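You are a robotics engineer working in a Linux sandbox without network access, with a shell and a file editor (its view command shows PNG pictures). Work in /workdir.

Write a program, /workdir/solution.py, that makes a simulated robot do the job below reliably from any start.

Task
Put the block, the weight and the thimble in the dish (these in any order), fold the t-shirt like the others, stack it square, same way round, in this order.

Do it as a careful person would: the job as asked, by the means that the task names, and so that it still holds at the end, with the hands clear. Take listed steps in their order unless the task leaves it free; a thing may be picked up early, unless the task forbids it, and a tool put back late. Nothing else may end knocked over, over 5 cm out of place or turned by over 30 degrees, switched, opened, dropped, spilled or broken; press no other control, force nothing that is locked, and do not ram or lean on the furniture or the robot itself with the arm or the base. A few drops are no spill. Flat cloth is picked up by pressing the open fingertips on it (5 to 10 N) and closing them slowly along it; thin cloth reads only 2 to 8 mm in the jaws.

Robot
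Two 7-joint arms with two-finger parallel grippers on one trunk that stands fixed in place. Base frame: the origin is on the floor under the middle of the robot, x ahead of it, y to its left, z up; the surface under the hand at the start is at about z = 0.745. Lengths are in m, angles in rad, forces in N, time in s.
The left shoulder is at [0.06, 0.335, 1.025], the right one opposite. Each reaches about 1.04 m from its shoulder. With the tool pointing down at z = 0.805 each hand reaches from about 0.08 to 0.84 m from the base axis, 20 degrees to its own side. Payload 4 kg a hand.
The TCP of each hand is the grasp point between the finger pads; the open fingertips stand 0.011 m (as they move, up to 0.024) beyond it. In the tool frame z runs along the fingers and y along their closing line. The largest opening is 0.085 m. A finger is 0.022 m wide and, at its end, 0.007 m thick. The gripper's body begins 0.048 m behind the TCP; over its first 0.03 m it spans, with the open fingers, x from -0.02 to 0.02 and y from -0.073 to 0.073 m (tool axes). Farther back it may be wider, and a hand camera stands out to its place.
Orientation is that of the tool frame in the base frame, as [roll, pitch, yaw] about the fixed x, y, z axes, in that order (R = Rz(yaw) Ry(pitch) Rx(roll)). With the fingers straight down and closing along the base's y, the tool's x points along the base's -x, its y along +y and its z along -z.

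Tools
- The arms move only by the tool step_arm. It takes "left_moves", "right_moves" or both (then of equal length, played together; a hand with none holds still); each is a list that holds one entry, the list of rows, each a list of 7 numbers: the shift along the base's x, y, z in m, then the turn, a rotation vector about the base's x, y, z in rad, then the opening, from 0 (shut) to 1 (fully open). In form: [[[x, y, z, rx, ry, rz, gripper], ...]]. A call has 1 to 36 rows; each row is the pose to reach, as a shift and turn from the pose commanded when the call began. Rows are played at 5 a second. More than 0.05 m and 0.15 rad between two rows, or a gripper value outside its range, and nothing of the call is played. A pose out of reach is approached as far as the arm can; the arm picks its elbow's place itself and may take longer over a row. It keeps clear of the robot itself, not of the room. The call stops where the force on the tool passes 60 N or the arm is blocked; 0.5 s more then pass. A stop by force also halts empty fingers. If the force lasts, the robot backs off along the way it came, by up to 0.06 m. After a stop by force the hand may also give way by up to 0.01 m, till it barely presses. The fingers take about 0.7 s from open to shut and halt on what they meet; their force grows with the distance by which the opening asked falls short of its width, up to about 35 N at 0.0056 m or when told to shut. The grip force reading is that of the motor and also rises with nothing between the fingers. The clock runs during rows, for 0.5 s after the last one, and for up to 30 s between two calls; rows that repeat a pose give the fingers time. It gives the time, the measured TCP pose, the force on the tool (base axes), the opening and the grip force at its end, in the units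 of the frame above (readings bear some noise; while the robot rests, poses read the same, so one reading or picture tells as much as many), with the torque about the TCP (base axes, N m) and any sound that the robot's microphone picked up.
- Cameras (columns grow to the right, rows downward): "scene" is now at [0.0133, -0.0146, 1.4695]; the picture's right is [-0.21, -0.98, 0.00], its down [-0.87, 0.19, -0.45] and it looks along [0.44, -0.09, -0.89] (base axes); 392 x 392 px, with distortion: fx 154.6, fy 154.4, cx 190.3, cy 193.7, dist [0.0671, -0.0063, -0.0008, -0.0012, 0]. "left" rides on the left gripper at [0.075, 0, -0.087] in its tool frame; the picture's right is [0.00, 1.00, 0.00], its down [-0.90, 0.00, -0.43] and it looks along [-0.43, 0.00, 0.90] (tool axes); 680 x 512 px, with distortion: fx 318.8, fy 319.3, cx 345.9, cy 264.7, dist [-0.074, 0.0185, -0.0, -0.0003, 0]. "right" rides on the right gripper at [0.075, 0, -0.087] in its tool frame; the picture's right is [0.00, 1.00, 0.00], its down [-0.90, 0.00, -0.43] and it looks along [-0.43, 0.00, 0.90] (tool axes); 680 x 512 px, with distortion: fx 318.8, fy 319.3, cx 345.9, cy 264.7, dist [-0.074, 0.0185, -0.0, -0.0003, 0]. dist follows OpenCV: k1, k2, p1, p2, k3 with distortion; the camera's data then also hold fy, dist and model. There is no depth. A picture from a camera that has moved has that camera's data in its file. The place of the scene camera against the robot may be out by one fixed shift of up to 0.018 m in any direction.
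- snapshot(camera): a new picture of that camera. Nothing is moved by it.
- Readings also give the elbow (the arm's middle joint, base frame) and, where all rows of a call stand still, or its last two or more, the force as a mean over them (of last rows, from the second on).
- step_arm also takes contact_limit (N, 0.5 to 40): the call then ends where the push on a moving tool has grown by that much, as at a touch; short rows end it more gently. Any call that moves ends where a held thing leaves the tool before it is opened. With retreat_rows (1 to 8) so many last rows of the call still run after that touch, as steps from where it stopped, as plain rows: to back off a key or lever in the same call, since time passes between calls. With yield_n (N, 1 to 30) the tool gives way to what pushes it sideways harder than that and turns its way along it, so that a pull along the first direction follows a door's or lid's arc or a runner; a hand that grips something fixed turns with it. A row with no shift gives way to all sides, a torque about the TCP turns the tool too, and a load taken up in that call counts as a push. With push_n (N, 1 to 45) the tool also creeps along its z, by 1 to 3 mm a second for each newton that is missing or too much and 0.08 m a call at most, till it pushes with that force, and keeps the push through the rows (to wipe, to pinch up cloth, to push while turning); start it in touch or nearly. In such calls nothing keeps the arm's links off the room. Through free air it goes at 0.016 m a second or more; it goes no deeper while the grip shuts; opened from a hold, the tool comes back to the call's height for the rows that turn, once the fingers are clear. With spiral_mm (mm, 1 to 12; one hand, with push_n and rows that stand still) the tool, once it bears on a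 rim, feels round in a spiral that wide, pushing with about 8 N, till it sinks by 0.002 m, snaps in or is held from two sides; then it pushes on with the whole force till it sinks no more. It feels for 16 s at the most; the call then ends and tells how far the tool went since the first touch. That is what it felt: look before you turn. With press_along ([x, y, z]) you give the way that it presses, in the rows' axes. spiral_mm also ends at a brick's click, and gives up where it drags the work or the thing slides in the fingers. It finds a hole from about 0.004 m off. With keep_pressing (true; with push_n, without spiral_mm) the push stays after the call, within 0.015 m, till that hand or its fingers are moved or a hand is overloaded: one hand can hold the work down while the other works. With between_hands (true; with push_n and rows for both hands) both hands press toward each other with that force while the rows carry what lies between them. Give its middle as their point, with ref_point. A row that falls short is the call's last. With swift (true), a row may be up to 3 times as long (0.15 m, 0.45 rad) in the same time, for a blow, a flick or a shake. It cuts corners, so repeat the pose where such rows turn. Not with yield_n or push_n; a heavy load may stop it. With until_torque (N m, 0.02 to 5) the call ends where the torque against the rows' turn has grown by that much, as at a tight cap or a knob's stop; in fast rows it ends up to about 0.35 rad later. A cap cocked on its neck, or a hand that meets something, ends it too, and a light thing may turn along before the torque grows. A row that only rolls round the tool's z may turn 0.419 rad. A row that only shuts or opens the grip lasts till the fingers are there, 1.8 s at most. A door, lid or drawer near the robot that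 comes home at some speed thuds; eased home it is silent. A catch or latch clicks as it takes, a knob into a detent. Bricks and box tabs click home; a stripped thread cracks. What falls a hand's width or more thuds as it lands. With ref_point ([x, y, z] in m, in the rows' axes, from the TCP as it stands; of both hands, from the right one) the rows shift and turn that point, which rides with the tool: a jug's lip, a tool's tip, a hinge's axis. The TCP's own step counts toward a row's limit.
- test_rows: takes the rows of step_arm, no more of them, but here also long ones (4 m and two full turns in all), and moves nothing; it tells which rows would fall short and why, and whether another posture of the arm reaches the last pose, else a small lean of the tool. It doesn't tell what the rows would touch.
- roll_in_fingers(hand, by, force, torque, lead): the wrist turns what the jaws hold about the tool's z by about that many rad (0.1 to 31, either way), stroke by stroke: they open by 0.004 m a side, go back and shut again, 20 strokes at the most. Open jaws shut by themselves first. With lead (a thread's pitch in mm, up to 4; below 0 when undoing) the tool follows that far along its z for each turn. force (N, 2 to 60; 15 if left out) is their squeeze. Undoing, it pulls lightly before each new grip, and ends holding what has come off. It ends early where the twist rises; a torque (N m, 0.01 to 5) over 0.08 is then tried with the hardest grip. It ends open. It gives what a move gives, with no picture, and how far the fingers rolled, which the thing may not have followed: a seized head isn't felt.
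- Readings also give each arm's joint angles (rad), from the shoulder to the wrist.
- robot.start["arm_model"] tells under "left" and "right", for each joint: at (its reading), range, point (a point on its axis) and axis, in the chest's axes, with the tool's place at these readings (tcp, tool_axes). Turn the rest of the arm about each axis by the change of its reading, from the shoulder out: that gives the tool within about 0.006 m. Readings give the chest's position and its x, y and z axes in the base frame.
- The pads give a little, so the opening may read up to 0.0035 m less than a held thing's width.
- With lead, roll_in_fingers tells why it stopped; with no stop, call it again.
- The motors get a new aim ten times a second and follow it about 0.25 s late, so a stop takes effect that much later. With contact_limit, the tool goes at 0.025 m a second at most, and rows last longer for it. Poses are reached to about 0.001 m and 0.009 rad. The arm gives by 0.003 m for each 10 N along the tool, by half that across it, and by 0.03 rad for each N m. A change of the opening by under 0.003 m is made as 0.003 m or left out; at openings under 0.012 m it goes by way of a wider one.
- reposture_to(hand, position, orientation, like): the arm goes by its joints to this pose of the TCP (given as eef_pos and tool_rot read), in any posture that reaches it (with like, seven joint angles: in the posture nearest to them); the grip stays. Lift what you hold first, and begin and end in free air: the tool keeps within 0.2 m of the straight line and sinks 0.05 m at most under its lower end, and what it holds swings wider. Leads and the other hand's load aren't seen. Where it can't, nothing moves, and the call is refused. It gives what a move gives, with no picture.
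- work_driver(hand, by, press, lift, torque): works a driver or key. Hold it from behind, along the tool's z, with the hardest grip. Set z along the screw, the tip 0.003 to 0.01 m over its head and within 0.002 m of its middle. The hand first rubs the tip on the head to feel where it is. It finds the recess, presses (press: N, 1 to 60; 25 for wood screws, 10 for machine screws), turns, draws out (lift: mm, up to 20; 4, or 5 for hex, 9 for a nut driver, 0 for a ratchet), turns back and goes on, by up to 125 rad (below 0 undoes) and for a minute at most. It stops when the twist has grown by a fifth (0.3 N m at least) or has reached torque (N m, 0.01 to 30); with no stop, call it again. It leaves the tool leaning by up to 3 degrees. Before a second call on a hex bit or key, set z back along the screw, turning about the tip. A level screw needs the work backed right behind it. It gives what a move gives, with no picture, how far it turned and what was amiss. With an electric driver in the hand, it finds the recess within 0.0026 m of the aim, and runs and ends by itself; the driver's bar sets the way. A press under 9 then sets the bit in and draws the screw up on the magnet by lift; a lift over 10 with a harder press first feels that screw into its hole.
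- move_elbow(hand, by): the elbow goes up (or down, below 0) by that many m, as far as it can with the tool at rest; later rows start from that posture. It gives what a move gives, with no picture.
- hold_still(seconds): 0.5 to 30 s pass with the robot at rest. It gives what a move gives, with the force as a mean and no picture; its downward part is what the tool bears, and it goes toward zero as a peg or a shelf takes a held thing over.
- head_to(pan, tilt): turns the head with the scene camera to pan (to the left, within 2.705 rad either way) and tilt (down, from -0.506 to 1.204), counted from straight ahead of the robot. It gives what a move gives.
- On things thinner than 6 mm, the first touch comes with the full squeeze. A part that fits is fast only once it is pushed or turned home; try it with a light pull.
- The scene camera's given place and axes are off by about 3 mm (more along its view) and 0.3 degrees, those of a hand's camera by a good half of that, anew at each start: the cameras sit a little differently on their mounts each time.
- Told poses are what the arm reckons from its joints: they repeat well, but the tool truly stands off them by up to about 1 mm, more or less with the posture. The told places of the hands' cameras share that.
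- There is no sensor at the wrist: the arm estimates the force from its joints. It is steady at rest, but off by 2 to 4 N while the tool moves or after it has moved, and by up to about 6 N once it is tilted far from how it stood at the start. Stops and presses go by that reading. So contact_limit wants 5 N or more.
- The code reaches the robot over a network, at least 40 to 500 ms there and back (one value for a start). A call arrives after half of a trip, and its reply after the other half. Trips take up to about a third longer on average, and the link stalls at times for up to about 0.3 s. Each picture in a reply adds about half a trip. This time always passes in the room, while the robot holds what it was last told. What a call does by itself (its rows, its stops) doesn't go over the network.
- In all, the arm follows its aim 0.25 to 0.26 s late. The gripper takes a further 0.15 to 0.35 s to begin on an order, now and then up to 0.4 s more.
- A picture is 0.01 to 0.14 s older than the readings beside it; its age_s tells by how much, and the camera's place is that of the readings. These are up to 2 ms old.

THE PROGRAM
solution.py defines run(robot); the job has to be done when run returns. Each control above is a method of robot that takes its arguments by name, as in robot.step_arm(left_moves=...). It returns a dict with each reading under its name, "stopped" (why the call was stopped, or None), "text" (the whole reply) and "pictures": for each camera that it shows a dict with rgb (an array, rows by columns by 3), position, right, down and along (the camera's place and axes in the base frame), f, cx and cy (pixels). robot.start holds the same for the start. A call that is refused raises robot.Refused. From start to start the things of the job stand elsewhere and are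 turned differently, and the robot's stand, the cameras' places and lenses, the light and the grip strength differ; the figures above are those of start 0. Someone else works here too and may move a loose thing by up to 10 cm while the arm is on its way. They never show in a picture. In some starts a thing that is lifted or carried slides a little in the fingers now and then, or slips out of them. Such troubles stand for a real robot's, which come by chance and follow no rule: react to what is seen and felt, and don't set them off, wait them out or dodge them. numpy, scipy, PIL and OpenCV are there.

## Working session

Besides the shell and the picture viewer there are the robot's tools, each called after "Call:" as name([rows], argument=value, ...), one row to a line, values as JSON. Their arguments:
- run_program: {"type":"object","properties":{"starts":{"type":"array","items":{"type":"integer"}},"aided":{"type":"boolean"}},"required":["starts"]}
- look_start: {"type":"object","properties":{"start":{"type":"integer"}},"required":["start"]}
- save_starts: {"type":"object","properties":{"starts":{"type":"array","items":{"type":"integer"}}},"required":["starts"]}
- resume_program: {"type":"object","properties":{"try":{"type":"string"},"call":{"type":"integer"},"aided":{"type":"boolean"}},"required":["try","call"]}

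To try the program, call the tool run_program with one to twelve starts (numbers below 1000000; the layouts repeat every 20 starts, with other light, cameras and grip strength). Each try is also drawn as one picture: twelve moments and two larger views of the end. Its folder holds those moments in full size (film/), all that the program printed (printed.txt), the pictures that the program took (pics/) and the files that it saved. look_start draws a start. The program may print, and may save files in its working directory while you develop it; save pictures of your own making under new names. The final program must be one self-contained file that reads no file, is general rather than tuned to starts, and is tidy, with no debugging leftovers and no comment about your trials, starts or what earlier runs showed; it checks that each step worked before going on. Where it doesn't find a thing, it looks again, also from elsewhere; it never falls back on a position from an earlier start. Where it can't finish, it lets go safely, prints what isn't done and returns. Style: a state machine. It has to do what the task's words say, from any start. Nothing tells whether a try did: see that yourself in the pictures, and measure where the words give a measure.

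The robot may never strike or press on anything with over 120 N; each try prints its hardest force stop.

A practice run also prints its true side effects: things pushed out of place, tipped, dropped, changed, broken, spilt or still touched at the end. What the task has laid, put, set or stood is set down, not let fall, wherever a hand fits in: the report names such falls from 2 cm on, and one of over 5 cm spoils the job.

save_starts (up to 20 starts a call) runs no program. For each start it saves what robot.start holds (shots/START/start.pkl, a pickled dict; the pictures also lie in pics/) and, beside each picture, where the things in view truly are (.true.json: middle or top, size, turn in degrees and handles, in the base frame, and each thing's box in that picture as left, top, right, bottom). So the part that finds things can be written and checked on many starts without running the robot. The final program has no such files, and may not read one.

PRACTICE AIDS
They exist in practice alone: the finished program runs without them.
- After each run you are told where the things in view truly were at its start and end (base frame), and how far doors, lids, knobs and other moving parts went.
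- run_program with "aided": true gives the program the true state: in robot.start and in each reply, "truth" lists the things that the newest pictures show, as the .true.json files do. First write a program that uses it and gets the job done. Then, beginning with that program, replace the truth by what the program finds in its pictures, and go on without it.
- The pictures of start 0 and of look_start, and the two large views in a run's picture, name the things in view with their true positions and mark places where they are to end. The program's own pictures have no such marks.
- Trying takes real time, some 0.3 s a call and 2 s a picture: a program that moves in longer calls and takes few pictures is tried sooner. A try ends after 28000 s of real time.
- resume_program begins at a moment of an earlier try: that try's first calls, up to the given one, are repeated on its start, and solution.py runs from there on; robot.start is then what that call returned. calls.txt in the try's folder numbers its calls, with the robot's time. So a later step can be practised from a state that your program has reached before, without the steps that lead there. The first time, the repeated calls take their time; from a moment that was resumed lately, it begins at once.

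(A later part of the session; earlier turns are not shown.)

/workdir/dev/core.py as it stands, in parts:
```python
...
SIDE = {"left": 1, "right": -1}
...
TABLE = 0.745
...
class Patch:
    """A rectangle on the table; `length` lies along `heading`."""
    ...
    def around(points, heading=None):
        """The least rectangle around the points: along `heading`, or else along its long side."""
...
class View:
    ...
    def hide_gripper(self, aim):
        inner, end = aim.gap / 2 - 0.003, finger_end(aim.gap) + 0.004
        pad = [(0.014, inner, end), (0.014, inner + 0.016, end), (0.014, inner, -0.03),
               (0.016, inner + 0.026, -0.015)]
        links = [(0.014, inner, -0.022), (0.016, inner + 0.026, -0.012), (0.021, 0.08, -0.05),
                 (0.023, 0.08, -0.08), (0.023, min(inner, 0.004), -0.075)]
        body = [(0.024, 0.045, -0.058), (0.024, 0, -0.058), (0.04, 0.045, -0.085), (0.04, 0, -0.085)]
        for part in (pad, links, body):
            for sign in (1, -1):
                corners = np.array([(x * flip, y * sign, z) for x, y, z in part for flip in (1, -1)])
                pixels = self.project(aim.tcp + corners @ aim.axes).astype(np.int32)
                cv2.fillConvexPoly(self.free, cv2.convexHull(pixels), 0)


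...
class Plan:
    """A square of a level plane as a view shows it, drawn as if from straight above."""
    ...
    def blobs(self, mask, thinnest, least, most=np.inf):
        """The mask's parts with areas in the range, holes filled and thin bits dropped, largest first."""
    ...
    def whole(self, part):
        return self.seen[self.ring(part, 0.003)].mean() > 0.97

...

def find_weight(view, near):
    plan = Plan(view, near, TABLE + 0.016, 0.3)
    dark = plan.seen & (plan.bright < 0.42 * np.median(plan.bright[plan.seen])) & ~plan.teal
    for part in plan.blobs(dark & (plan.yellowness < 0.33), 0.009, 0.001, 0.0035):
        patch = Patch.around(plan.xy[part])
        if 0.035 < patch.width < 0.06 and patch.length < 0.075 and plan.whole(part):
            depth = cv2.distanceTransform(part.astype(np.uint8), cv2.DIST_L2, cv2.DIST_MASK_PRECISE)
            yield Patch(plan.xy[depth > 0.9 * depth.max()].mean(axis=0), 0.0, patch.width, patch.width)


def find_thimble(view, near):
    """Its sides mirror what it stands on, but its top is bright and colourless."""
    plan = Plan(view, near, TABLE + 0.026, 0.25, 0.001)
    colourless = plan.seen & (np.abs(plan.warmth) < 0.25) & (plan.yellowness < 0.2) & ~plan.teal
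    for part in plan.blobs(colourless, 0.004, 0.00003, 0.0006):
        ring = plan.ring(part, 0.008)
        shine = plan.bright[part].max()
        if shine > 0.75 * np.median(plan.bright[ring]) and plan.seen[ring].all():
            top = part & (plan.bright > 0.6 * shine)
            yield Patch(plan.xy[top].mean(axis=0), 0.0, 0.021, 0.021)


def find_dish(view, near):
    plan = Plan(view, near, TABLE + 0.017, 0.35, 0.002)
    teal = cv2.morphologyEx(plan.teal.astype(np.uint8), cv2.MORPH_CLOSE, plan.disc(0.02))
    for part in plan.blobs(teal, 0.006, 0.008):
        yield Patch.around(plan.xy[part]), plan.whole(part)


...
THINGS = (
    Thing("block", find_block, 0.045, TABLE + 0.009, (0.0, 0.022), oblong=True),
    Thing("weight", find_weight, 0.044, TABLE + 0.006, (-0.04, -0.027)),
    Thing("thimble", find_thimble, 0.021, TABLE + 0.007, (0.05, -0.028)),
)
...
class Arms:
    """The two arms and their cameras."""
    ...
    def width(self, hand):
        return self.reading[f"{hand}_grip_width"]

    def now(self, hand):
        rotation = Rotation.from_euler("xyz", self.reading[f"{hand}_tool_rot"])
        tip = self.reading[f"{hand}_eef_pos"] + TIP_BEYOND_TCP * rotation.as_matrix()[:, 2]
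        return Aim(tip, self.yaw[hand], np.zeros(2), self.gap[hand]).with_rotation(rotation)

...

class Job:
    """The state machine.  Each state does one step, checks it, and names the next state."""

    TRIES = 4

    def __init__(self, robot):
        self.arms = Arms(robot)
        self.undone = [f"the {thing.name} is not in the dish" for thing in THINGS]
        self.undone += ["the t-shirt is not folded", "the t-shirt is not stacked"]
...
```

View /workdir/tmp/a.png

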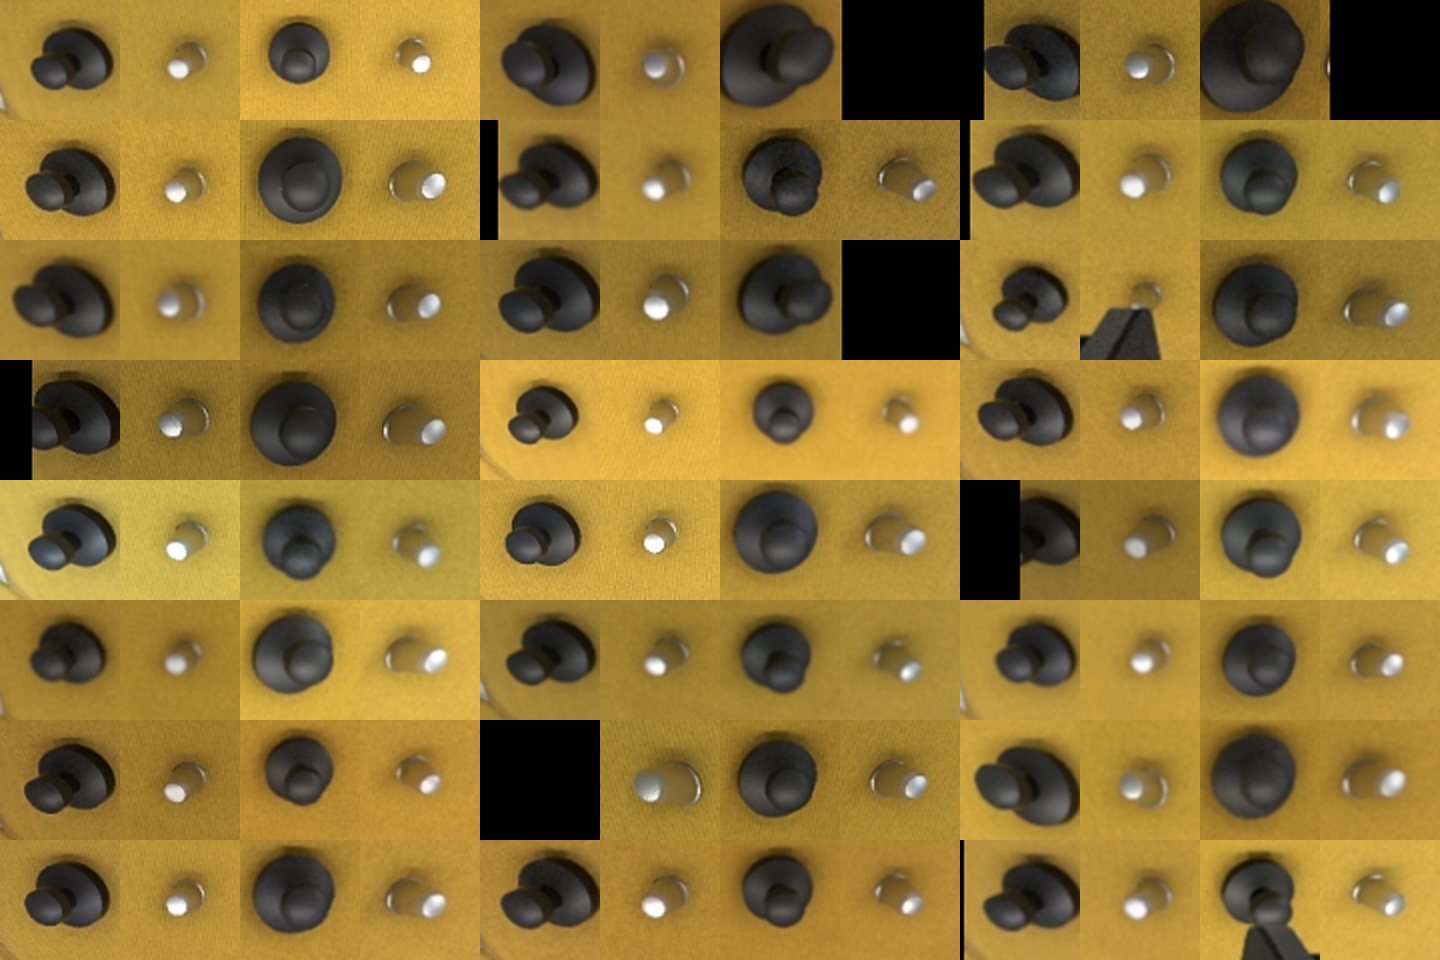

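```bash
cd /workdir; python - <<'EOF'
import re
s=open('dev/core.py').read()
old=s[s.index("def find_weight"):s.index("def find_dish")]
new='''def find_weight(view, near):
    plan = Plan(view, near, TABLE + 0.009, 0.3)
    level = np.percentile(plan.bright[plan.seen], 70)
    dark = (plan.bright < 0.3 * level) | ((plan.bright < 0.66 * level) & (plan.yellowness < 0.25))
    for part in plan.blobs(dark & plan.seen & ~plan.teal, 0.009, 0.001, 0.004):
        patch = Patch.around(plan.xy[part])
        if 0.035 < patch.width < 0.06 and patch.length < 0.085 and plan.whole(part):
            depth = cv2.distanceTransform(part.astype(np.uint8), cv2.DIST_L2, cv2.DIST_MASK_PRECISE)
            yield Patch(plan.xy[depth > 0.9 * depth.max()].mean(axis=0), 0.0, 0.044, 0.044)


def find_thimble(view, near):
    """Its sides mirror what it stands on, but its top is bright and colourless."""
    plan = Plan(view, near, TABLE + 0.026, 0.25, 0.001)
    colourless = plan.seen & (np.abs(plan.warmth) < 0.25) & (plan.yellowness < 0.2) & ~plan.teal
    level = np.percentile(plan.bright[plan.seen], 50)
    for part in plan.blobs(colourless, 0.004, 0.00003, 0.0006):
        ring = plan.ring(part, 0.008)
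        shine = plan.bright[part].max()
        if shine > 0.7 * level and plan.seen[ring].all() and (plan.cloth | plan.teal)[ring].mean() > 0.6:
            top = part & (plan.bright > 0.6 * shine)
            yield Patch(plan.xy[top].mean(axis=0), 0.0, 0.021, 0.021)


'''
s=s.replace(old,new)
s=s.replace("body = [(0.024, 0.045, -0.058), (0.024, 0, -0.058), (0.04, 0.045, -0.085), (0.04, 0, -0.085)]","body = [(0.024, 0.045, -0.046), (0.024, 0, -0.046), (0.04, 0.045, -0.08), (0.04, 0, -0.08)]")
open('dev/core.py','w').write(s)
EOF
python tmp/t1.py
```

```text
0 0.88 [-0.004 -0.002] lb:[2 0] lw:[1 4] lt:[1 2] d:[0 0] 0.208 0.128 rb:[ 0 -1] rw:[-2 -2] rt:[-2 -4] d:
1 0.83 [-0.015 -0.002] lb: lw:[ 2 -2] lt:[ 5 -1] d: rb: rw:[-2  0] rt: d:
2 0.84 [-0.017  0.002] lb: lw: lt:[4 2] d: rb: rw:[-3 -1] rt: d:
3 0.85 [-0.016  0.003] lb:[ 3 -2] lw:[3 0] lt:[4 0] d: rb: rw:[0 1] rt:[1 0] d:
4 0.88 [0.002 0.003] lb: lw:[0 1] lt:[1 0] d:[ 0 -1] 0.208 0.128 rb:[0 7] rw:[1 3] rt:[1 5] d:
5 0.86 [-0.009 -0.001] lb: lw:[-2  0] lt:[-1  0] d: rb:[3 3] rw:[2 1] rt:[ 3 -2] d:
6 0.85 [-0.008  0.002] lb: lw:[ 0 -3] lt:[ 2 -2] d: rb: rw:[ 2 -1] rt:[ 2 -1] d:
7 0.85 [-0.009  0.001] lb:[-1 -2] lw:[-1  1] lt:[1 1] d: rb: rw:[-3  6] rt: d:
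8 0.86 [-0.02   0.001] lb:[ 4 -1] lw:[2 1] lt: d:[ 3 -1] 0.206 0.128 rb: rw:[4 1] rt:[4 1] d:
9 0.84 [-0.013 -0.001] lb: lw: lt:[ 2 -1] d: rb: rw:[ 4 -1] rt:[ 4 -1] d:
10 0.87 [-0.007 -0.004] lb:[-1 -4] lw:[-2 -2] lt:[-2 -1] d:[-2 -1] 0.210 0.130 rb:[-1  3] rw:[-2  1] rt:[-3  0] d:
11 0.86 [-0.005 -0.001] lb: lw:[-5  0] lt:[-3  0] d: rb:[-1  4] rw:[1 1] rt:[0 0] d:
12 0.85 [-0.01   0.004] lb:[2 0] lw:[0 2] lt:[1 1] d:[2 0] 0.208 0.128 rb:[5 2] rw:[ 5 -1] rt:[ 4 -1] d:
13 0.88 [-0.002  0.001] lb:[-2 -5] lw:[-2 -3] lt:[-2 -3] d:[-3 -2] 0.210 0.130 rb:[-2  2] rw:[-2  0] rt:[-2 -2] d:
14 0.88 [-0.01  -0.005] lb: lw: lt:[-1  2] d:[0 0] 0.208 0.128 rb:[2 6] rw:[2 2] rt:[1 2] d:
15 0.88 [-0.008  0.008] lb:[-1 -1] lw:[-2  1] lt:[-2  0] d:[-2  0] 0.208 0.128 rb: rw:[-2 -1] rt:[-2 -2] d:
16 0.85 [-0.015  0.001] lb: lw:[-2  3] lt:[0 1] d:[-1  1] 0.208 0.128 rb:[2 4] rw:[ 1 -1] rt:[ 2 -1] d:
17 0.86 [-0.008 -0.001] lb:[-1  3] lw:[-1  6] lt:[-1  4] d:[-1  2] 0.206 0.126 rb:[1 3] rw:[1 1] rt:[1 0] d:
18 0.87 [-0.006  0.001] lb:[ 3 -2] lw:[2 0] lt:[2 1] d:[2 1] 0.208 0.128 rb:[-2  2] rw:[-3  0] rt:[-3 -1] d:
19 0.85 [-0.015 -0.002] lb: lw: lt:[4 1] d: rb:[0 2] rw:[1 0] rt:[0 0] d:
21 0.85 [-0.012  0.003] lb: lw:[ 3 -1] lt:[ 4 -1] d: rb: rw:[ 0 -2] rt:[-1 -1] d:
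27 0.86 [-0.002 -0.   ] lb:[-1 -2] lw:[-1 -1] lt:[0 0] d:[0 0] 0.208 0.128 rb:[-1  1] rw:[-1 -1] rt:[-1 -2] d:
30 0.84 [-0.02  -0.001] lb: lw:[-2  3] lt:[0 1] d:[ 0 -1] 0.208 0.128 rb:[-2  3] rw:[-2 -1] rt:[-2 -1] d:
34 0.86 [-0.013 -0.001] lb: lw:[0 3] lt:[0 2] d:[-1  1] 0.208 0.128 rb:[0 3] rw: rt:[-1 -1] d:
39 0.88 [-0.005 -0.003] lb:[-4 -4] lw:[-4 -1] lt:[-4 -1] d:[-5 -3] 0.208 0.128 rb:[-2 -1] rw:[-2 -2] rt:[-2 -4] d:
41 0.86 [-0.019  0.005] lb:[ 3 -1] lw:[1 3] lt:[2 1] d:[ 2 -2] 0.206 0.128 rb:[0 0] rw:[ 0 -2] rt:[-1 -3] d:
50 0.84 [-0.024 -0.   ] lb: lw:[ 0 -1] lt:[0 0] d:[ 0 -1] 0.208 0.128 rb:[1 0] rw: rt:[-2 -6] d:
70 0.87 [-0.005 -0.002] lb:[ 0 -2] lw:[-2  1] lt: d:[-1 -1] 0.208 0.126 rb:[0 7] rw:[1 3] rt:[1 5] d:
126 0.87 [ 0.002 -0.002] lb: lw:[-2  5] lt: d: rb: rw:[0 1] rt:[0 1] d:
208 0.85 [-0.02  0.  ] lb:[3 4] lw: lt: d: rb:[1 2] rw:[1 0] rt:[ 0 -2] d:
316 0.86 [-0.007 -0.001] lb:[-1 -2] lw:[-3  1] lt:[-3  0] d:[-3 -2] 0.208 0.126 rb:[-1  2] rw:[-2 -2] rt:[-1 -3] d:
423 0.85 [-0.017  0.002] lb:[ 2 -3] lw:[ 2 -1] lt:[4 0] d: rb:[-2  3] rw:[-1  0] rt:[-1  2] d:
```

View /workdir/tmp/a.png

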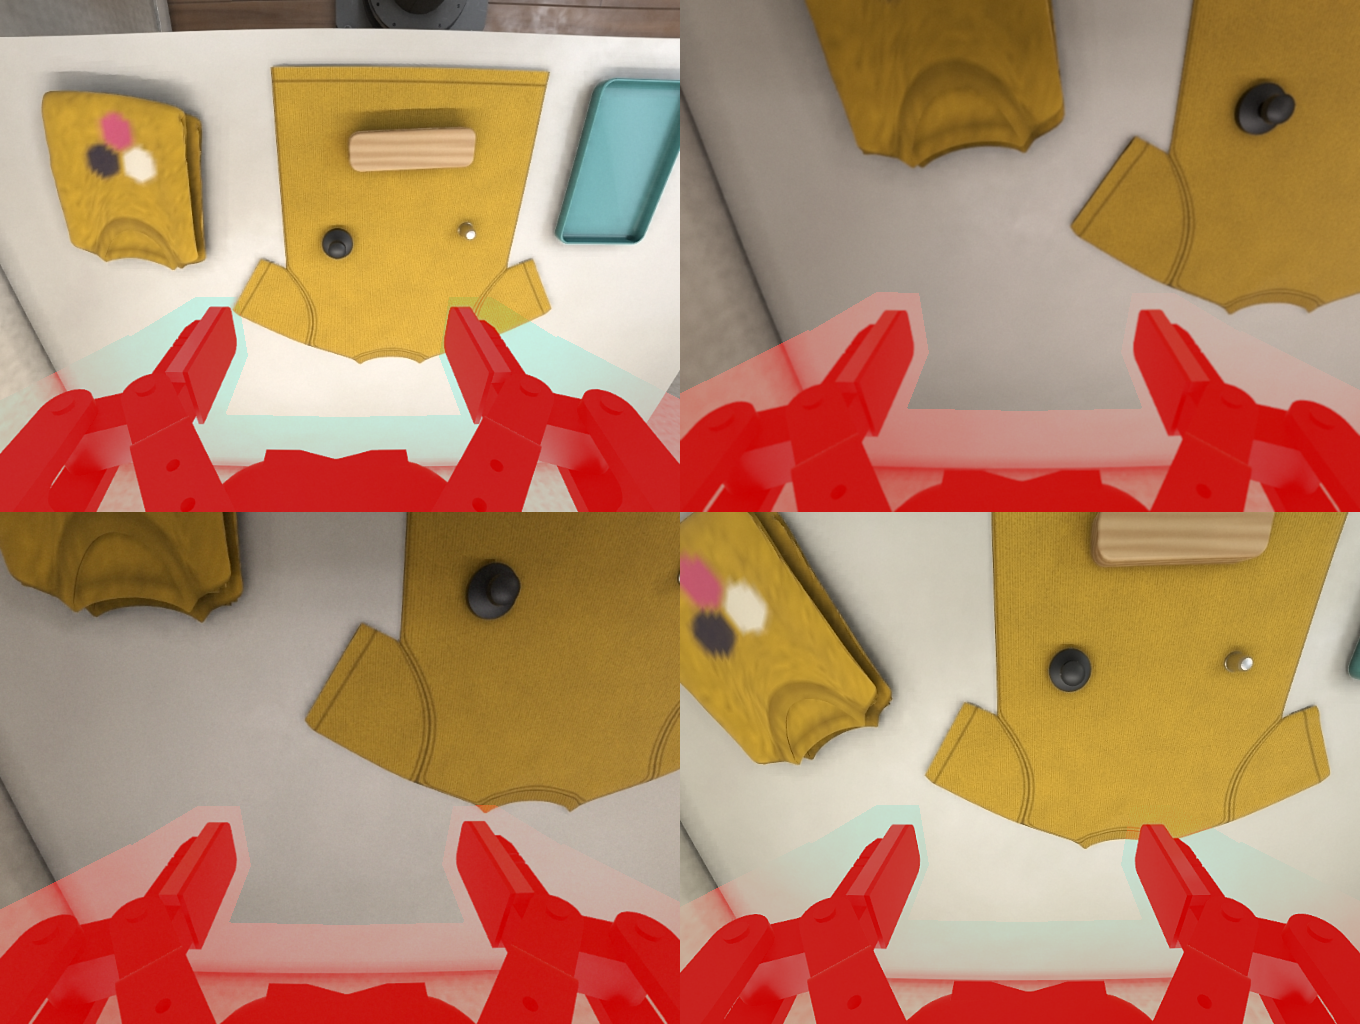

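```bash
cd /workdir; df -h . | tail -1; head -12 runs/003_start0/calls.txt | cut -c1-200; sed -i 's/body = \[(0.024, 0.045, -0.046), (0.024, 0, -0.046)/body = [(0.024, 0.045, -0.052), (0.024, 0, -0.052)/' dev/core.py
cat > dev/debug.py <<'EOF'


# ================= development harness
import pickle as _pk, time as _tm, base64 as _b64, traceback as _tb
np.set_printoptions(precision=3, suppress=True, linewidth=200)
_D = dict(n=0, calls=0, t0=_tm.time(), state='', truth=None)
def _f(p):
    return None if p is None else f"({p.centre[0]:.3f},{p.centre[1]:.3f} h{p.heading:.1f} {p.length:.3f}x{p.width:.3f})"
class _Rob:
    def __init__(s, r): s._r = r; s.start = r.start; s.Refused = r.Refused
    def __getattr__(s, k):
        fn = getattr(s._r, k)
        def call(**kw):
            _D['calls'] += 1
            r = fn(**kw)
            if r.get('truth') is not None: _D['truth'] = r['truth']
            if r.get('stopped') and 'left the tool' not in r['stopped'] and VERB: print(f"   c{_D['calls']} stop: {r['stopped'][:70]}")
            return r
        return call
_view = Arms.view
def _v(self, camera, picture=None):
    v = _view(self, camera, picture)
    aim = self.now(camera) if camera in SIDE else None
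    d = dict(v.picture); d['white'] = self.white[camera]; d['truth'] = _D['truth']; d['call'] = _D['calls']
    d['aim'] = None if aim is None else (aim.tip, aim.yaw, aim.lean, self.width(camera))
    _pk.dump(d, open(f"v{_D['n']:02d}_{_D['state']}_{camera}.pkl", 'wb')); _D['n'] += 1
    return v
Arms.view = _v
_play = Arms.play
def _p(self, plans, options):
    ok = _play(self, plans, options)
    if VERB > 1 or (not ok and not self.reading['stopped']):
        print(f"   c{_D['calls']} ok={ok}", *(f"{h[0]} {self.now(h).tip} want {p[-1].tip} y{p[-1].yaw:.0f} l{p[-1].lean.round()} w{self.width(h):.4f} F{np.round(self.reading[h+'_contact_force'])}" for h, p in plans.items()))
    return ok
Arms.play = _p
def _wrap(name):
    fn = getattr(Job, name)
    def w(self, *a, **k):
        r = fn(self, *a, **k)
        print(f"   c{_D['calls']} {name} w={self.arms.width('left'):.4f},{self.arms.width('right'):.4f}")
        return r
    w.__name__ = name
    setattr(Job, name, w)
for _n in WRAP: _wrap(_n)
def _state(name):
    fn = getattr(Job, name)
    def w(self):
        _D['state'] = name
        keep = {k: v for k, v in vars(self).items() if k != 'arms'}
        keep['_arms'] = {k: v for k, v in vars(self.arms).items() if k not in ('robot', 'reading')}
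        _pk.dump(_flat(keep), open(f"s_{_D['calls']:03d}_{name}.pk", 'wb'))
        print(f"== {name} c{_D['calls']} t={self.arms.reading['time_s']:.0f} real={_tm.time()-_D['t0']:.0f} shirt{_f(self.shirt)}" + (f" dish{_f(self.dish)} pile{_f(self.pile)}" if VERB else ''), flush=True)
        if name == STOP: return None
        return fn(self)
    w.__name__ = name
    setattr(Job, name, w)
def _flat(o):
    if isinstance(o, Thing): return ('Thing', o.name)
    if hasattr(o, '__dataclass_fields__'): return ('DC', type(o).__name__, {k: _flat(v) for k, v in vars(o).items()})
    if isinstance(o, dict): return {k: _flat(v) for k, v in o.items()}
    if isinstance(o, list): return [_flat(v) for v in o]
    return o
def _unflat(o):
    if isinstance(o, tuple) and o and isinstance(o[0], str) and o[0] == 'Thing': return next(t for t in THINGS if t.name == o[1])
    if isinstance(o, tuple) and o and isinstance(o[0], str) and o[0] == 'DC': return globals()[o[1]](**_unflat(o[2]))
    if isinstance(o, dict): return {k: _unflat(v) for k, v in o.items()}
    if isinstance(o, list): return [_unflat(v) for v in o]
    return o
for _n in STATES: _state(_n)
_run = run
def run(robot):
    robot = _Rob(robot)
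    if RESUME:
        name, calls, blob = RESUME
        _D['calls'] = calls
        init = Job.__init__
        def ini(self, r):
            r.start.setdefault('pictures', {})
            init(self, r)
            keep = _unflat(_pk.loads(_b64.b64decode(blob)))
            vars(self.arms).update(keep.pop('_arms')); vars(self).update(keep)
        Job.__init__ = ini
        jr = Job.run
        Job.run = lambda self, state: jr(self, getattr(self, name))
    _run(robot)
    print(f"end c{_D['calls']} real={_tm.time()-_D['t0']:.0f}")
EOF
cat > mk.py <<'EOF'
#!/usr/bin/env python
# mk.py [stop=STATE] [verb=N] [resume=path.pk] [as=STATE] [extra=file]
import sys,base64,re,os
o=dict(a.split('=',1) for a in sys.argv[1:])
core=open('/workdir/dev/core.py').read()
states=sorted(set(re.findall(r'return self\.(\w+)(?: if [^\n]* else self\.(\w+))?\n',core[core.index('class Job'):])))
names={n for p in states for n in p if n}|{'survey'}
names={n for n in names if f'def {n}(self)' in core}
res=None
if 'resume' in o:
    b=os.path.basename(o['resume'])[:-3].split('_',2)
    res=(o.get('as',b[2]),int(b[1]),base64.b64encode(open(o['resume'],'rb').read()).decode())
    print('resume at call',res[1],res[0])
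wrap=[n for n in ('pick','pinch','draw') if f'def {n}(' in core]
cfg=f"\nSTOP={o.get('stop')!r}; VERB={int(o.get('verb',1))}; RESUME={res!r}; STATES={sorted(names)!r}; WRAP={wrap!r}\n"
extra=open(o['extra']).read() if 'extra' in o else ''
open('/workdir/solution.py','w').write(core+'\n'+extra+cfg+open('/workdir/dev/debug.py').read())
compile(open('/workdir/solution.py').read(),'s','exec'); print(sorted(names))
EOF
chmod +x mk.py; ./mk.py stop=fold_left
```

```text
/dev/vda        252G  1.8G   80G   3% /
1 3.2 s step_arm
2 3.3 s snapshot
3 5.0 s step_arm
4 6.6 s step_arm
5 10.6 s step_arm
6 12.3 s step_arm
7 13.9 s step_arm
8 18.1 s step_arm
9 18.2 s snapshot
10 19.9 s step_arm
11 21.6 s step_arm
12 24.0 s step_arm
['check_dish', 'check_stack', 'clear_thing', 'fold_half', 'fold_left', 'fold_right', 'shift_shirt', 'stack', 'survey', 'turn_packet']
```

Call:
run_program(starts=[0,1,2], aided=true)

```text
start 0: the program ran to its end; ended at 71 s after 47 calls; force stops 0; side effects: none; picture: runs/022_start0/film.png
truly, at the start (base frame, m): block middle [0.377, -0.117, 0.766], turned -87.0 degrees; dish top [0.397, 0.173, 0.749], turned -90.0 degrees; weight middle [0.507, -0.207, 0.765], turned 90.0 degrees; thimble middle [0.487, -0.025, 0.761], turned 93.0 degrees; yellow t-shirt middle [0.518, -0.117, 0.747], its own corners (two of the hem, then the upper outer ends) [[0.287, -0.283, 0.747], [0.287, 0.05, 0.747], [0.633, 0.136, 0.748], [0.633, -0.369, 0.748]], the middle of its top edge [0.721, -0.117, 0.747], 100% lying open; dish middle [0.397, 0.173, 0.755], turned -90.0 degrees; folded yellow t-shirt middle [0.424, -0.479, 0.776], turned -98.0 degrees; folded yellow t-shirt middle [0.434, -0.482, 0.755], turned -100.0 degrees
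truly, at the end (base frame, m): block middle [0.39, 0.195, 0.766], turned -180.0 degrees; dish top [0.397, 0.173, 0.749], turned -90.0 degrees; weight middle [0.356, 0.145, 0.767], turned 90.0 degrees; thimble middle [0.446, 0.144, 0.761], turned 93.0 degrees; yellow t-shirt middle [0.518, -0.117, 0.747], its own corners (two of the hem, then the upper outer ends) [[0.287, -0.283, 0.747], [0.287, 0.05, 0.747], [0.633, 0.136, 0.748], [0.633, -0.369, 0.748]], the middle of its top edge [0.721, -0.117, 0.747], 100% lying open; dish middle [0.397, 0.173, 0.755], turned -90.0 degrees; folded yellow t-shirt middle [0.424, -0.479, 0.776], turned -98.0 degrees; folded yellow t-shirt middle [0.434, -0.482, 0.755], turned -100.0 degrees
== survey c0 t=0 real=0 shirtNone dishNone pileNone
== clear_thing c9 t=12 real=16 shirt(0.509,-0.120 h0.0 0.440x0.500) dish(0.396,0.175 h0.0 0.208x0.128) pile(0.421,-0.472 h-7.4 0.211x0.198)
   c15 pick w=0.0448,0.0851
   c19 stop: stopped in row 10 (left hand): the force on the tool changed by as muc
== clear_thing c21 t=31 real=41 shirt(0.509,-0.120 h0.0 0.440x0.500) dish(0.396,0.173 h0.0 0.208x0.128) pile(0.421,-0.472 h-7.4 0.211x0.198)
   c27 pick w=0.0440,0.0851
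   c31 stop: stopped in row 10 (left hand): the force on the tool changed by as muc
== clear_thing c33 t=52 real=69 shirt(0.509,-0.120 h0.0 0.440x0.500) dish(0.396,0.173 h0.0 0.208x0.128) pile(0.421,-0.472 h-7.4 0.211x0.198)
   c39 pick w=0.0196,0.0851
   c43 stop: stopped in row 10 (left hand): the force on the tool changed by as muc
== check_dish c45 t=69 real=97 shirt(0.509,-0.120 h0.0 0.440x0.500) dish(0.396,0.173 h0.0 0.208x0.128) pile(0.421,-0.472 h-7.4 0.211x0.198)
== fold_left c47 t=71 real=100 shirt(0.509,-0.120 h0.0 0.440x0.500) dish(0.396,0.175 h0.0 0.208x0.128) pile(0.421,-0.472 h-7.4 0.211x0.198)
end c47 real=100

start 1: the program ran to its end; ended at 47 s after 30 calls; force stops 0; side effects: none; picture: runs/022_start1/film.png
truly, at the start (base frame, m): block middle [0.327, -0.217, 0.766], turned -87.0 degrees; dish top [0.347, 0.073, 0.749], turned -90.0 degrees; weight middle [0.457, -0.307, 0.765], turned 90.0 degrees; thimble middle [0.437, -0.127, 0.761], turned 90.0 degrees; yellow t-shirt middle [0.468, -0.217, 0.747], its own corners (two of the hem, then the upper outer ends) [[0.237, -0.384, 0.747], [0.237, -0.051, 0.747], [0.583, 0.035, 0.748], [0.583, -0.469, 0.748]], the middle of its top edge [0.671, -0.217, 0.747], 100% lying open; folded yellow t-shirt middle [0.392, -0.597, 0.776], turned -80.0 degrees; folded yellow t-shirt middle [0.403, -0.585, 0.755], turned -83.0 degrees; dish middle [0.347, 0.073, 0.755], turned -90.0 degrees
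truly, at the end (base frame, m): block middle [0.343, 0.092, 0.766], turned 178.0 degrees; dish top [0.347, 0.073, 0.749], turned -90.0 degrees; weight middle [0.457, -0.307, 0.765], turned 90.0 degrees; thimble middle [0.437, -0.127, 0.761], turned 90.0 degrees; yellow t-shirt middle [0.468, -0.217, 0.747], its own corners (two of the hem, then the upper outer ends) [[0.237, -0.383, 0.747], [0.237, -0.051, 0.747], [0.583, 0.035, 0.748], [0.583, -0.469, 0.748]], the middle of its top edge [0.671, -0.217, 0.747], 100% lying open; folded yellow t-shirt middle [0.392, -0.597, 0.776], turned -80.0 degrees; folded yellow t-shirt middle [0.403, -0.585, 0.755], turned -83.0 degrees; dish middle [0.347, 0.073, 0.755], turned -90.0 degrees
== survey c0 t=0 real=0 shirtNone dishNone pileNone
== clear_thing c9 t=14 real=20 shirt(0.456,-0.219 h0.0 0.440x0.500) dish(0.349,0.075 h0.0 0.210x0.128) pile(0.385,-0.596 h7.9 0.216x0.202)
   c15 pick w=0.0449,0.0851
   c19 stop: stopped in row 10 (left hand): the force on the tool changed by as muc
== clear_thing c21 t=33 real=49 shirt(0.456,-0.219 h0.0 0.440x0.500) dish(0.349,0.069 h-1.5 0.210x0.128) pile(0.385,-0.596 h7.9 0.216x0.202)
   c23 ok=False r [ 0.44  -0.384  0.886] want [ 0.455 -0.309  0.851] y-92 l[0. 0.] w0.0851 F[ 1. -0.  1.]
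   c24 ok=False r [ 0.441 -0.385  0.886] want [ 0.455 -0.309  0.851] y-92 l[0. 0.] w0.0851 F[ 2. -0.  0.]
clear_thing: a hand was stopped on its way
== clear_thing c24 t=41 real=58 shirt(0.456,-0.219 h0.0 0.440x0.500) dish(0.349,0.069 h-1.5 0.210x0.128) pile(0.385,-0.596 h7.9 0.216x0.202)
   c25 ok=False r [ 0.44  -0.385  0.885] want [ 0.455 -0.309  0.851] y-92 l[0. 0.] w0.0851 F[ 1. -0.  0.]
   c26 ok=False r [ 0.44  -0.385  0.885] want [ 0.455 -0.309  0.851] y-92 l[0. 0.] w0.0851 F[ 2.  0. -0.]
clear_thing: a hand was stopped on its way
== clear_thing c26 t=43 real=60 shirt(0.456,-0.219 h0.0 0.440x0.500) dish(0.349,0.069 h-1.5 0.210x0.128) pile(0.385,-0.596 h7.9 0.216x0.202)
   c27 ok=False r [ 0.44  -0.383  0.885] want [ 0.455 -0.309  0.851] y-92 l[0. 0.] w0.0851 F[1. 0. 1.]
   c28 ok=False r [ 0.439 -0.383  0.885] want [ 0.455 -0.309  0.851] y-92 l[0. 0.] w0.0851 F[1. 1. 1.]
clear_thing: a hand was stopped on its way
== clear_thing c28 t=45 real=62 shirt(0.456,-0.219 h0.0 0.440x0.500) dish(0.349,0.069 h-1.5 0.210x0.128) pile(0.385,-0.596 h7.9 0.216x0.202)
   c29 ok=False r [ 0.439 -0.382  0.884] want [ 0.455 -0.309  0.851] y-92 l[0. 0.] w0.0851 F[ 1. -1. -0.]
   c30 ok=False r [ 0.438 -0.384  0.885] want [ 0.455 -0.309  0.851] y-92 l[0. 0.] w0.0851 F[ 1. -1.  1.]
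clear_thing: a hand was stopped on its way
Stopped because a hand was stopped on its way. Not done: the block is not in the dish; the weight is not in the dish; the thimble is not in the dish; the t-shirt is not folded; the t-shirt is not stacked.
end c30 real=63

start 2: the program ran to its end; ended at 73 s after 47 calls; force stops 0; side effects: none; picture: runs/022_start2/film.png
truly, at the start (base frame, m): block middle [0.327, -0.067, 0.766], turned -87.0 degrees; dish top [0.347, 0.223, 0.749], turned -90.0 degrees; weight middle [0.457, -0.157, 0.765], turned 90.0 degrees; thimble middle [0.438, 0.024, 0.761], turned 101.0 degrees; yellow t-shirt middle [0.468, -0.067, 0.747], its own corners (two of the hem, then the upper outer ends) [[0.237, -0.233, 0.747], [0.236, 0.1, 0.747], [0.583, 0.186, 0.748], [0.583, -0.319, 0.748]], the middle of its top edge [0.671, -0.067, 0.747], 100% lying open; dish middle [0.347, 0.223, 0.755], turned -90.0 degrees; folded yellow t-shirt middle [0.361, -0.462, 0.776], turned -93.0 degrees; folded yellow t-shirt middle [0.371, -0.461, 0.755], turned -95.0 degrees
truly, at the end (base frame, m): block middle [0.343, 0.244, 0.766], turned 180.0 degrees; dish top [0.347, 0.223, 0.749], turned -90.0 degrees; weight middle [0.307, 0.194, 0.767], turned 90.0 degrees; thimble middle [0.397, 0.191, 0.761], turned 101.0 degrees; yellow t-shirt middle [0.468, -0.067, 0.747], its own corners (two of the hem, then the upper outer ends) [[0.237, -0.233, 0.747], [0.236, 0.1, 0.747], [0.583, 0.186, 0.748], [0.583, -0.319, 0.748]], the middle of its top edge [0.671, -0.067, 0.747], 100% lying open; dish middle [0.347, 0.223, 0.755], turned -90.0 degrees; folded yellow t-shirt middle [0.361, -0.462, 0.776], turned -93.0 degrees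; folded yellow t-shirt middle [0.371, -0.461, 0.755], turned -95.0 degrees
== survey c0 t=0 real=0 shirtNone dishNone pileNone
== clear_thing c9 t=13 real=17 shirt(0.456,-0.069 h0.3 0.440x0.500) dish(0.347,0.223 h0.0 0.208x0.128) pile(0.358,-0.460 h-1.8 0.216x0.205)
   c15 pick w=0.0448,0.0851
   c19 stop: stopped in row 10 (left hand): the force on the tool changed by as muc
== clear_thing c21 t=32 real=42 shirt(0.456,-0.069 h0.3 0.440x0.500) dish(0.347,0.223 h0.0 0.208x0.128) pile(0.358,-0.460 h-1.8 0.216x0.205)
   c27 pick w=0.0439,0.0851
   c31 stop: stopped in row 10 (left hand): the force on the tool changed by as muc
== clear_thing c33 t=52 real=69 shirt(0.456,-0.069 h0.3 0.440x0.500) dish(0.347,0.221 h0.0 0.208x0.128) pile(0.358,-0.460 h-1.8 0.216x0.205)
   c39 pick w=0.0187,0.0851
   c43 stop: stopped in row 10 (left hand): the force on the tool changed by as muc
== check_dish c45 t=70 real=96 shirt(0.456,-0.069 h0.3 0.440x0.500) dish(0.347,0.219 h0.0 0.208x0.128) pile(0.358,-0.460 h-1.8 0.216x0.205)
== fold_left c47 t=72 real=99 shirt(0.456,-0.069 h0.3 0.440x0.500) dish(0.347,0.223 h0.0 0.208x0.128) pile(0.358,-0.460 h-1.8 0.216x0.205)
end c47 real=99
```

```bash
cd /workdir; ls runs/022_start1 runs/022_start1/film; tail -12 runs/022_start1/calls.txt
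```

```text
runs/022_start1:
calls.txt
film
film.png
pics
printed.txt
s_000_survey.pk
s_009_clear_thing.pk
s_021_clear_thing.pk
s_024_clear_thing.pk
s_026_clear_thing.pk
s_028_clear_thing.pk
solution.py
v00_survey_scene.pkl
v01_survey_left.pkl
v02_survey_right.pkl
v03_survey_right.pkl
v04_survey_left.pkl
v05_clear_thing_left.pkl
v06_clear_thing_left.pkl
v07_clear_thing_left.pkl

runs/022_start1/film:
00_0s.png
01_0s.png
02_7s.png
03_7s.png
04_14s.png
05_20s.png
06_26s.png
07_31s.png
08_38s.png
09_38s.png
10_43s.png
11_47s.png
19 30.1 s step_arm
20 31.5 s step_arm
21 32.6 s step_arm
22 35.2 s step_arm
23 37.6 s step_arm
24 41.2 s step_arm
25 42.2 s step_arm
26 43.1 s step_arm
27 44.1 s step_arm
28 45.0 s step_arm
29 46.0 s step_arm
30 47.0 s step_arm
```

View /workdir/runs/022_start1/film.png

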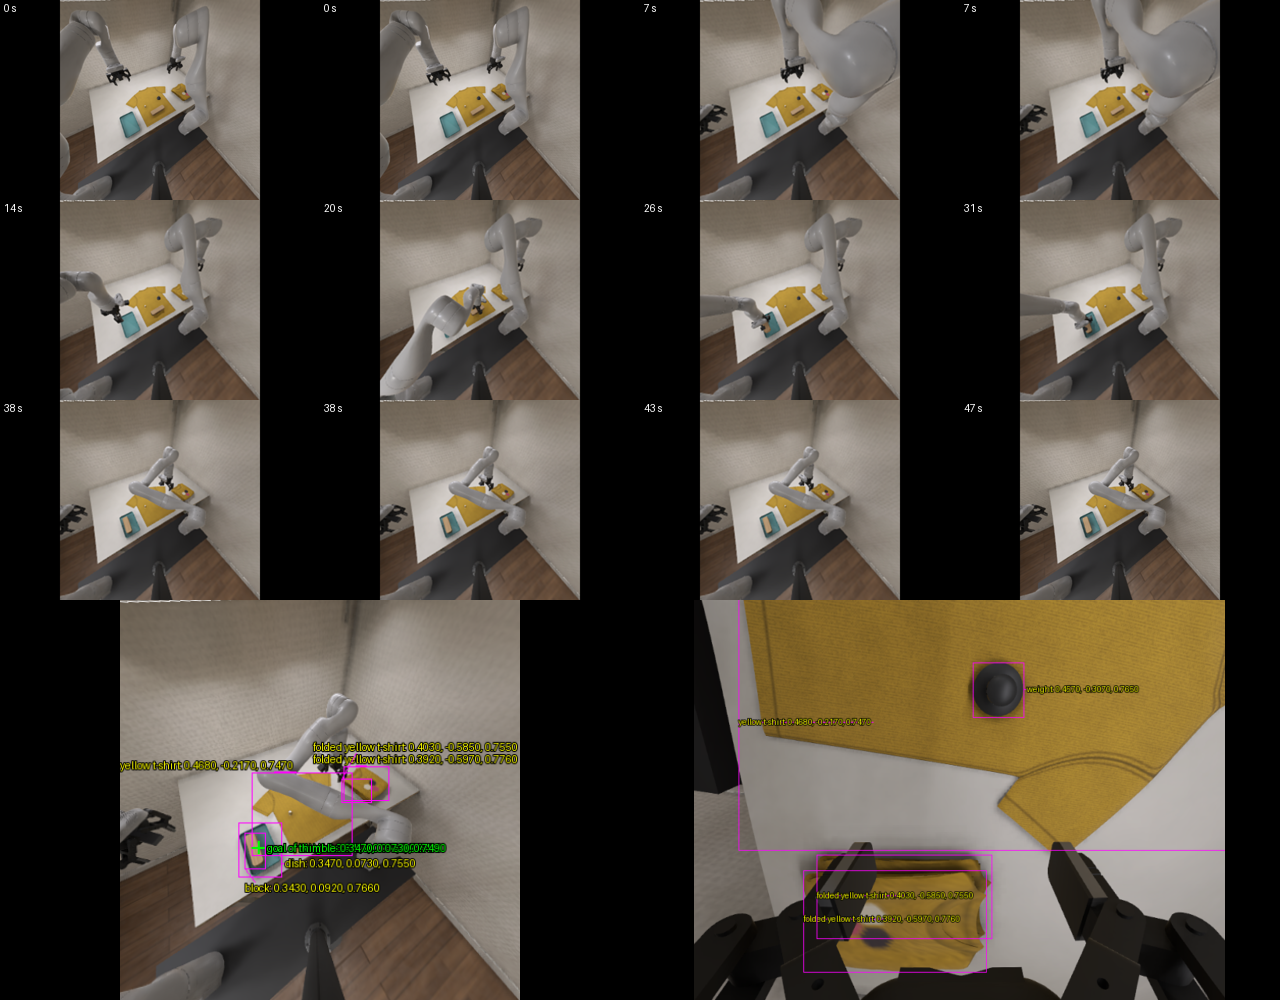

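```bash
cd /workdir; python - <<'EOF'
s=open('dev/debug.py').read()
s=s.replace("""F{np.round(self.reading[h+'_contact_force'])}" for h, p in plans.items()))""","""F{np.round(self.reading[h+'_contact_force'])} el{np.array(self.reading[h+'_elbow'])} q{np.round(self.reading[h+'_joint angles'],2)}" for h, p in plans.items()))
        if not ok and not self.reading['stopped'] and _D.setdefault('txt', 0) < 2: _D['txt'] += 1; print(self.reading['text'][:500])""")
open('dev/debug.py','w').write(s)
import pickle
m=pickle.load(open('shots/1/start.pkl','rb'))['arm_model']; print(m)
EOF
./mk.py stop=fold_left verb=2
```

```text
{'left': {'at': [0.66375, 0.77074, 0.06074, 0.64717, -0.04171, 1.72404, 2.51502], 'range': [[-3.05433, 3.05433], [-2.19911, 2.19911], [-3.05433, 3.05433], [0.03491, 2.53073], [-3.05433, 3.05433], [-2.04204, 2.04204], [-3.05433, 3.05433]], 'point': [[0.06, 0.33, -0.1284], [0.0633, 0.3342, 0.0], [0.1827, 0.249, 0.1509], [0.2944, 0.1535, 0.3016], [0.4576, 0.0275, 0.3332], [0.5423, -0.034, 0.3494], [0.5423, -0.0341, 0.1819]], 'axis': [[0.0, 0.0, -1.0], [0.616, 0.7877, 0.0], [0.5488, -0.4292, 0.7174], [0.5806, 0.8131, 0.0423], [0.8005, -0.5796, 0.153], [0.5863, 0.8101, 0.0011], [0.0009, 0.0007, -1.0]], 'slides': [False, False, False, False, False, False, False], 'tcp': [0.5425, -0.034, 0.0399], 'tool_axes': [[-1.0, 0.0, -0.0009], [0.0, 1.0, 0.0007], [0.0009, 0.0007, -1.0]]}, 'right': {'at': [-0.0295, 0.5873, 0.625, 1.35176, -0.34261, 1.31144, -2.48046], 'range': [[-3.05433, 3.05433], [-2.19911, 2.19911], [-3.05433, 3.05433], [0.03491, 2.53073], [-3.05433, 3.05433], [-2.04204, 2.04204], [-3.05433, 3.05433]], 'point': [[0.06, -0.33, -0.1284], [0.0598, -0.3354, 0.0], [0.1762, -0.3452, 0.1751], [0.296, -0.3435, 0.3482], [0.4581, -0.4622, 0.2924], [0.5389, -0.525, 0.2651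], [0.5389, -0.5247, 0.0976]], 'axis': [[0.0, 0.0, 1.0], [0.0294, 0.9996, 0.0], [-0.5539, 0.0163, -0.8324], [0.5107, 0.7962, -0.3243], [-0.7622, 0.5939, 0.2577], [0.6147, 0.7888, 0.0004], [0.0008, -0.0011, 1.0]], 'slides': [False, False, False, False, False, False, False], 'tcp': [0.5388, -0.5245, -0.0444], 'tool_axes': [[-1.0, 0.0009, 0.0008], [0.0009, 1.0, 0.0011], [-0.0008, 0.0011, -1.0]]}}
['check_dish', 'check_stack', 'clear_thing', 'fold_half', 'fold_left', 'fold_right', 'shift_shirt', 'stack', 'survey', 'turn_packet']
```

Call:
run_program(starts=[1], aided=true)

```text
start 1: the program ran to its end; ended at 47 s after 30 calls; force stops 0; side effects: none; picture: runs/023_start1/film.png
truly, at the start (base frame, m): block middle [0.327, -0.217, 0.766], turned -87.0 degrees; dish top [0.347, 0.073, 0.749], turned -90.0 degrees; weight middle [0.457, -0.307, 0.765], turned 90.0 degrees; thimble middle [0.437, -0.127, 0.761], turned 90.0 degrees; yellow t-shirt middle [0.468, -0.217, 0.747], its own corners (two of the hem, then the upper outer ends) [[0.237, -0.384, 0.747], [0.237, -0.051, 0.747], [0.583, 0.035, 0.748], [0.583, -0.469, 0.748]], the middle of its top edge [0.671, -0.217, 0.747], 100% lying open; folded yellow t-shirt middle [0.392, -0.597, 0.776], turned -80.0 degrees; folded yellow t-shirt middle [0.403, -0.585, 0.755], turned -83.0 degrees; dish middle [0.347, 0.073, 0.755], turned -90.0 degrees
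truly, at the end (base frame, m): block middle [0.342, 0.091, 0.766], turned 179.0 degrees; dish top [0.347, 0.073, 0.749], turned -90.0 degrees; weight middle [0.457, -0.307, 0.765], turned 90.0 degrees; thimble middle [0.437, -0.127, 0.761], turned 90.0 degrees; yellow t-shirt middle [0.468, -0.217, 0.747], its own corners (two of the hem, then the upper outer ends) [[0.237, -0.384, 0.747], [0.237, -0.051, 0.747], [0.583, 0.035, 0.748], [0.583, -0.469, 0.748]], the middle of its top edge [0.671, -0.217, 0.747], 100% lying open; folded yellow t-shirt middle [0.392, -0.597, 0.776], turned -80.0 degrees; folded yellow t-shirt middle [0.403, -0.585, 0.755], turned -83.0 degrees; dish middle [0.347, 0.073, 0.755], turned -90.0 degrees
 want [ 0.455 -0.309  0.851] y-91 l[0. 0.] w0.0851 F[ 2. -1.  1.] el[ 0.412 -0.105  1.08 ] q[ 0.61  1.43  2.16  1.95 -1.18  2.05 -3.06]
time_s: 41.3
left_eef_pos: [0.3997, 0.2806, 1.0086]
left_tool_rot: [-3.14, -0.005, -2.356]
left_contact_force: [-0.1, 0.1, 1.8]
left_wrist_torque: [-0.1, 0.04, 0.01]
left_grip_width: 0.0851
left_grasp_force: 0.0
left_joint angles: [0.325, 0.127, 0.215, 1.852, -0.035, 1.168, 2.258]
left_elbow: [0.1138, 0.318, 1.4419]
right_eef_pos: [0.4403, -0.3855, 0.9103]
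right_tool_rot: [3.136, 0.0, 1.74]
right_contact_force: [1.8, -0.8, 0.6]
right_wrist_torque: [0.28, 0.38, -0.01]
right_grip_width: 0.0851
rig
clear_thing: a hand was stopped on its way
== clear_thing c24 t=41 real=74 shirt(0.455,-0.219 h0.0 0.440x0.500) dish(0.347,0.069 h-1.5 0.208x0.128) pile(0.387,-0.595 h9.5 0.215x0.203)
   c25 ok=False r [ 0.44  -0.384  0.886] want [ 0.455 -0.309  0.851] y-91 l[0. 0.] w0.0851 F[1. 0. 0.] el[ 0.411 -0.104  1.08 ] q[ 0.61  1.43  2.16  1.95 -1.18  2.05 -3.06]
   c26 ok=False r [ 0.44  -0.385  0.886] want [ 0.455 -0.309  0.851] y-91 l[0. 0.] w0.0851 F[ 2. -0. -0.] el[ 0.411 -0.105  1.08 ] q[ 0.61  1.43  2.16  1.95 -1.18  2.05 -3.07]
clear_thing: a hand was stopped on its way
== clear_thing c26 t=43 real=77 shirt(0.455,-0.219 h0.0 0.440x0.500) dish(0.347,0.069 h-1.5 0.208x0.128) pile(0.387,-0.595 h9.5 0.215x0.203)
   c27 ok=False r [ 0.439 -0.384  0.885] want [ 0.455 -0.309  0.851] y-91 l[0. 0.] w0.0851 F[2. 0. 0.] el[ 0.411 -0.104  1.079] q[ 0.61  1.43  2.16  1.96 -1.18  2.05 -3.06]
   c28 ok=False r [ 0.439 -0.383  0.886] want [ 0.455 -0.309  0.851] y-91 l[0. 0.] w0.0851 F[2. 1. 1.] el[ 0.411 -0.103  1.08 ] q[ 0.61  1.43  2.16  1.96 -1.18  2.05 -3.07]
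clear_thing: a hand was stopped on its way
== clear_thing c28 t=45 real=80 shirt(0.455,-0.219 h0.0 0.440x0.500) dish(0.347,0.069 h-1.5 0.208x0.128) pile(0.387,-0.595 h9.5 0.215x0.203)
   c29 ok=False r [ 0.439 -0.382  0.885] want [ 0.455 -0.309  0.851] y-91 l[0. 0.] w0.0851 F[ 1. -0. -1.] el[ 0.41  -0.102  1.081] q[ 0.61  1.43  2.16  1.97 -1.19  2.05 -3.06]
   c30 ok=False r [ 0.439 -0.383  0.884] want [ 0.455 -0.309  0.851] y-91 l[0. 0.] w0.0851 F[ 1. -1. -0.] el[ 0.41  -0.103  1.08 ] q[ 0.61  1.43  2.16  1.96 -1.18  2.05 -3.07]
clear_thing: a hand was stopped on its way
Stopped because a hand was stopped on its way. Not done: the block is not in the dish; the weight is not in the dish; the thimble is not in the dish; the t-shirt is not folded; the t-shirt is not stacked.
end c30 real=82
```

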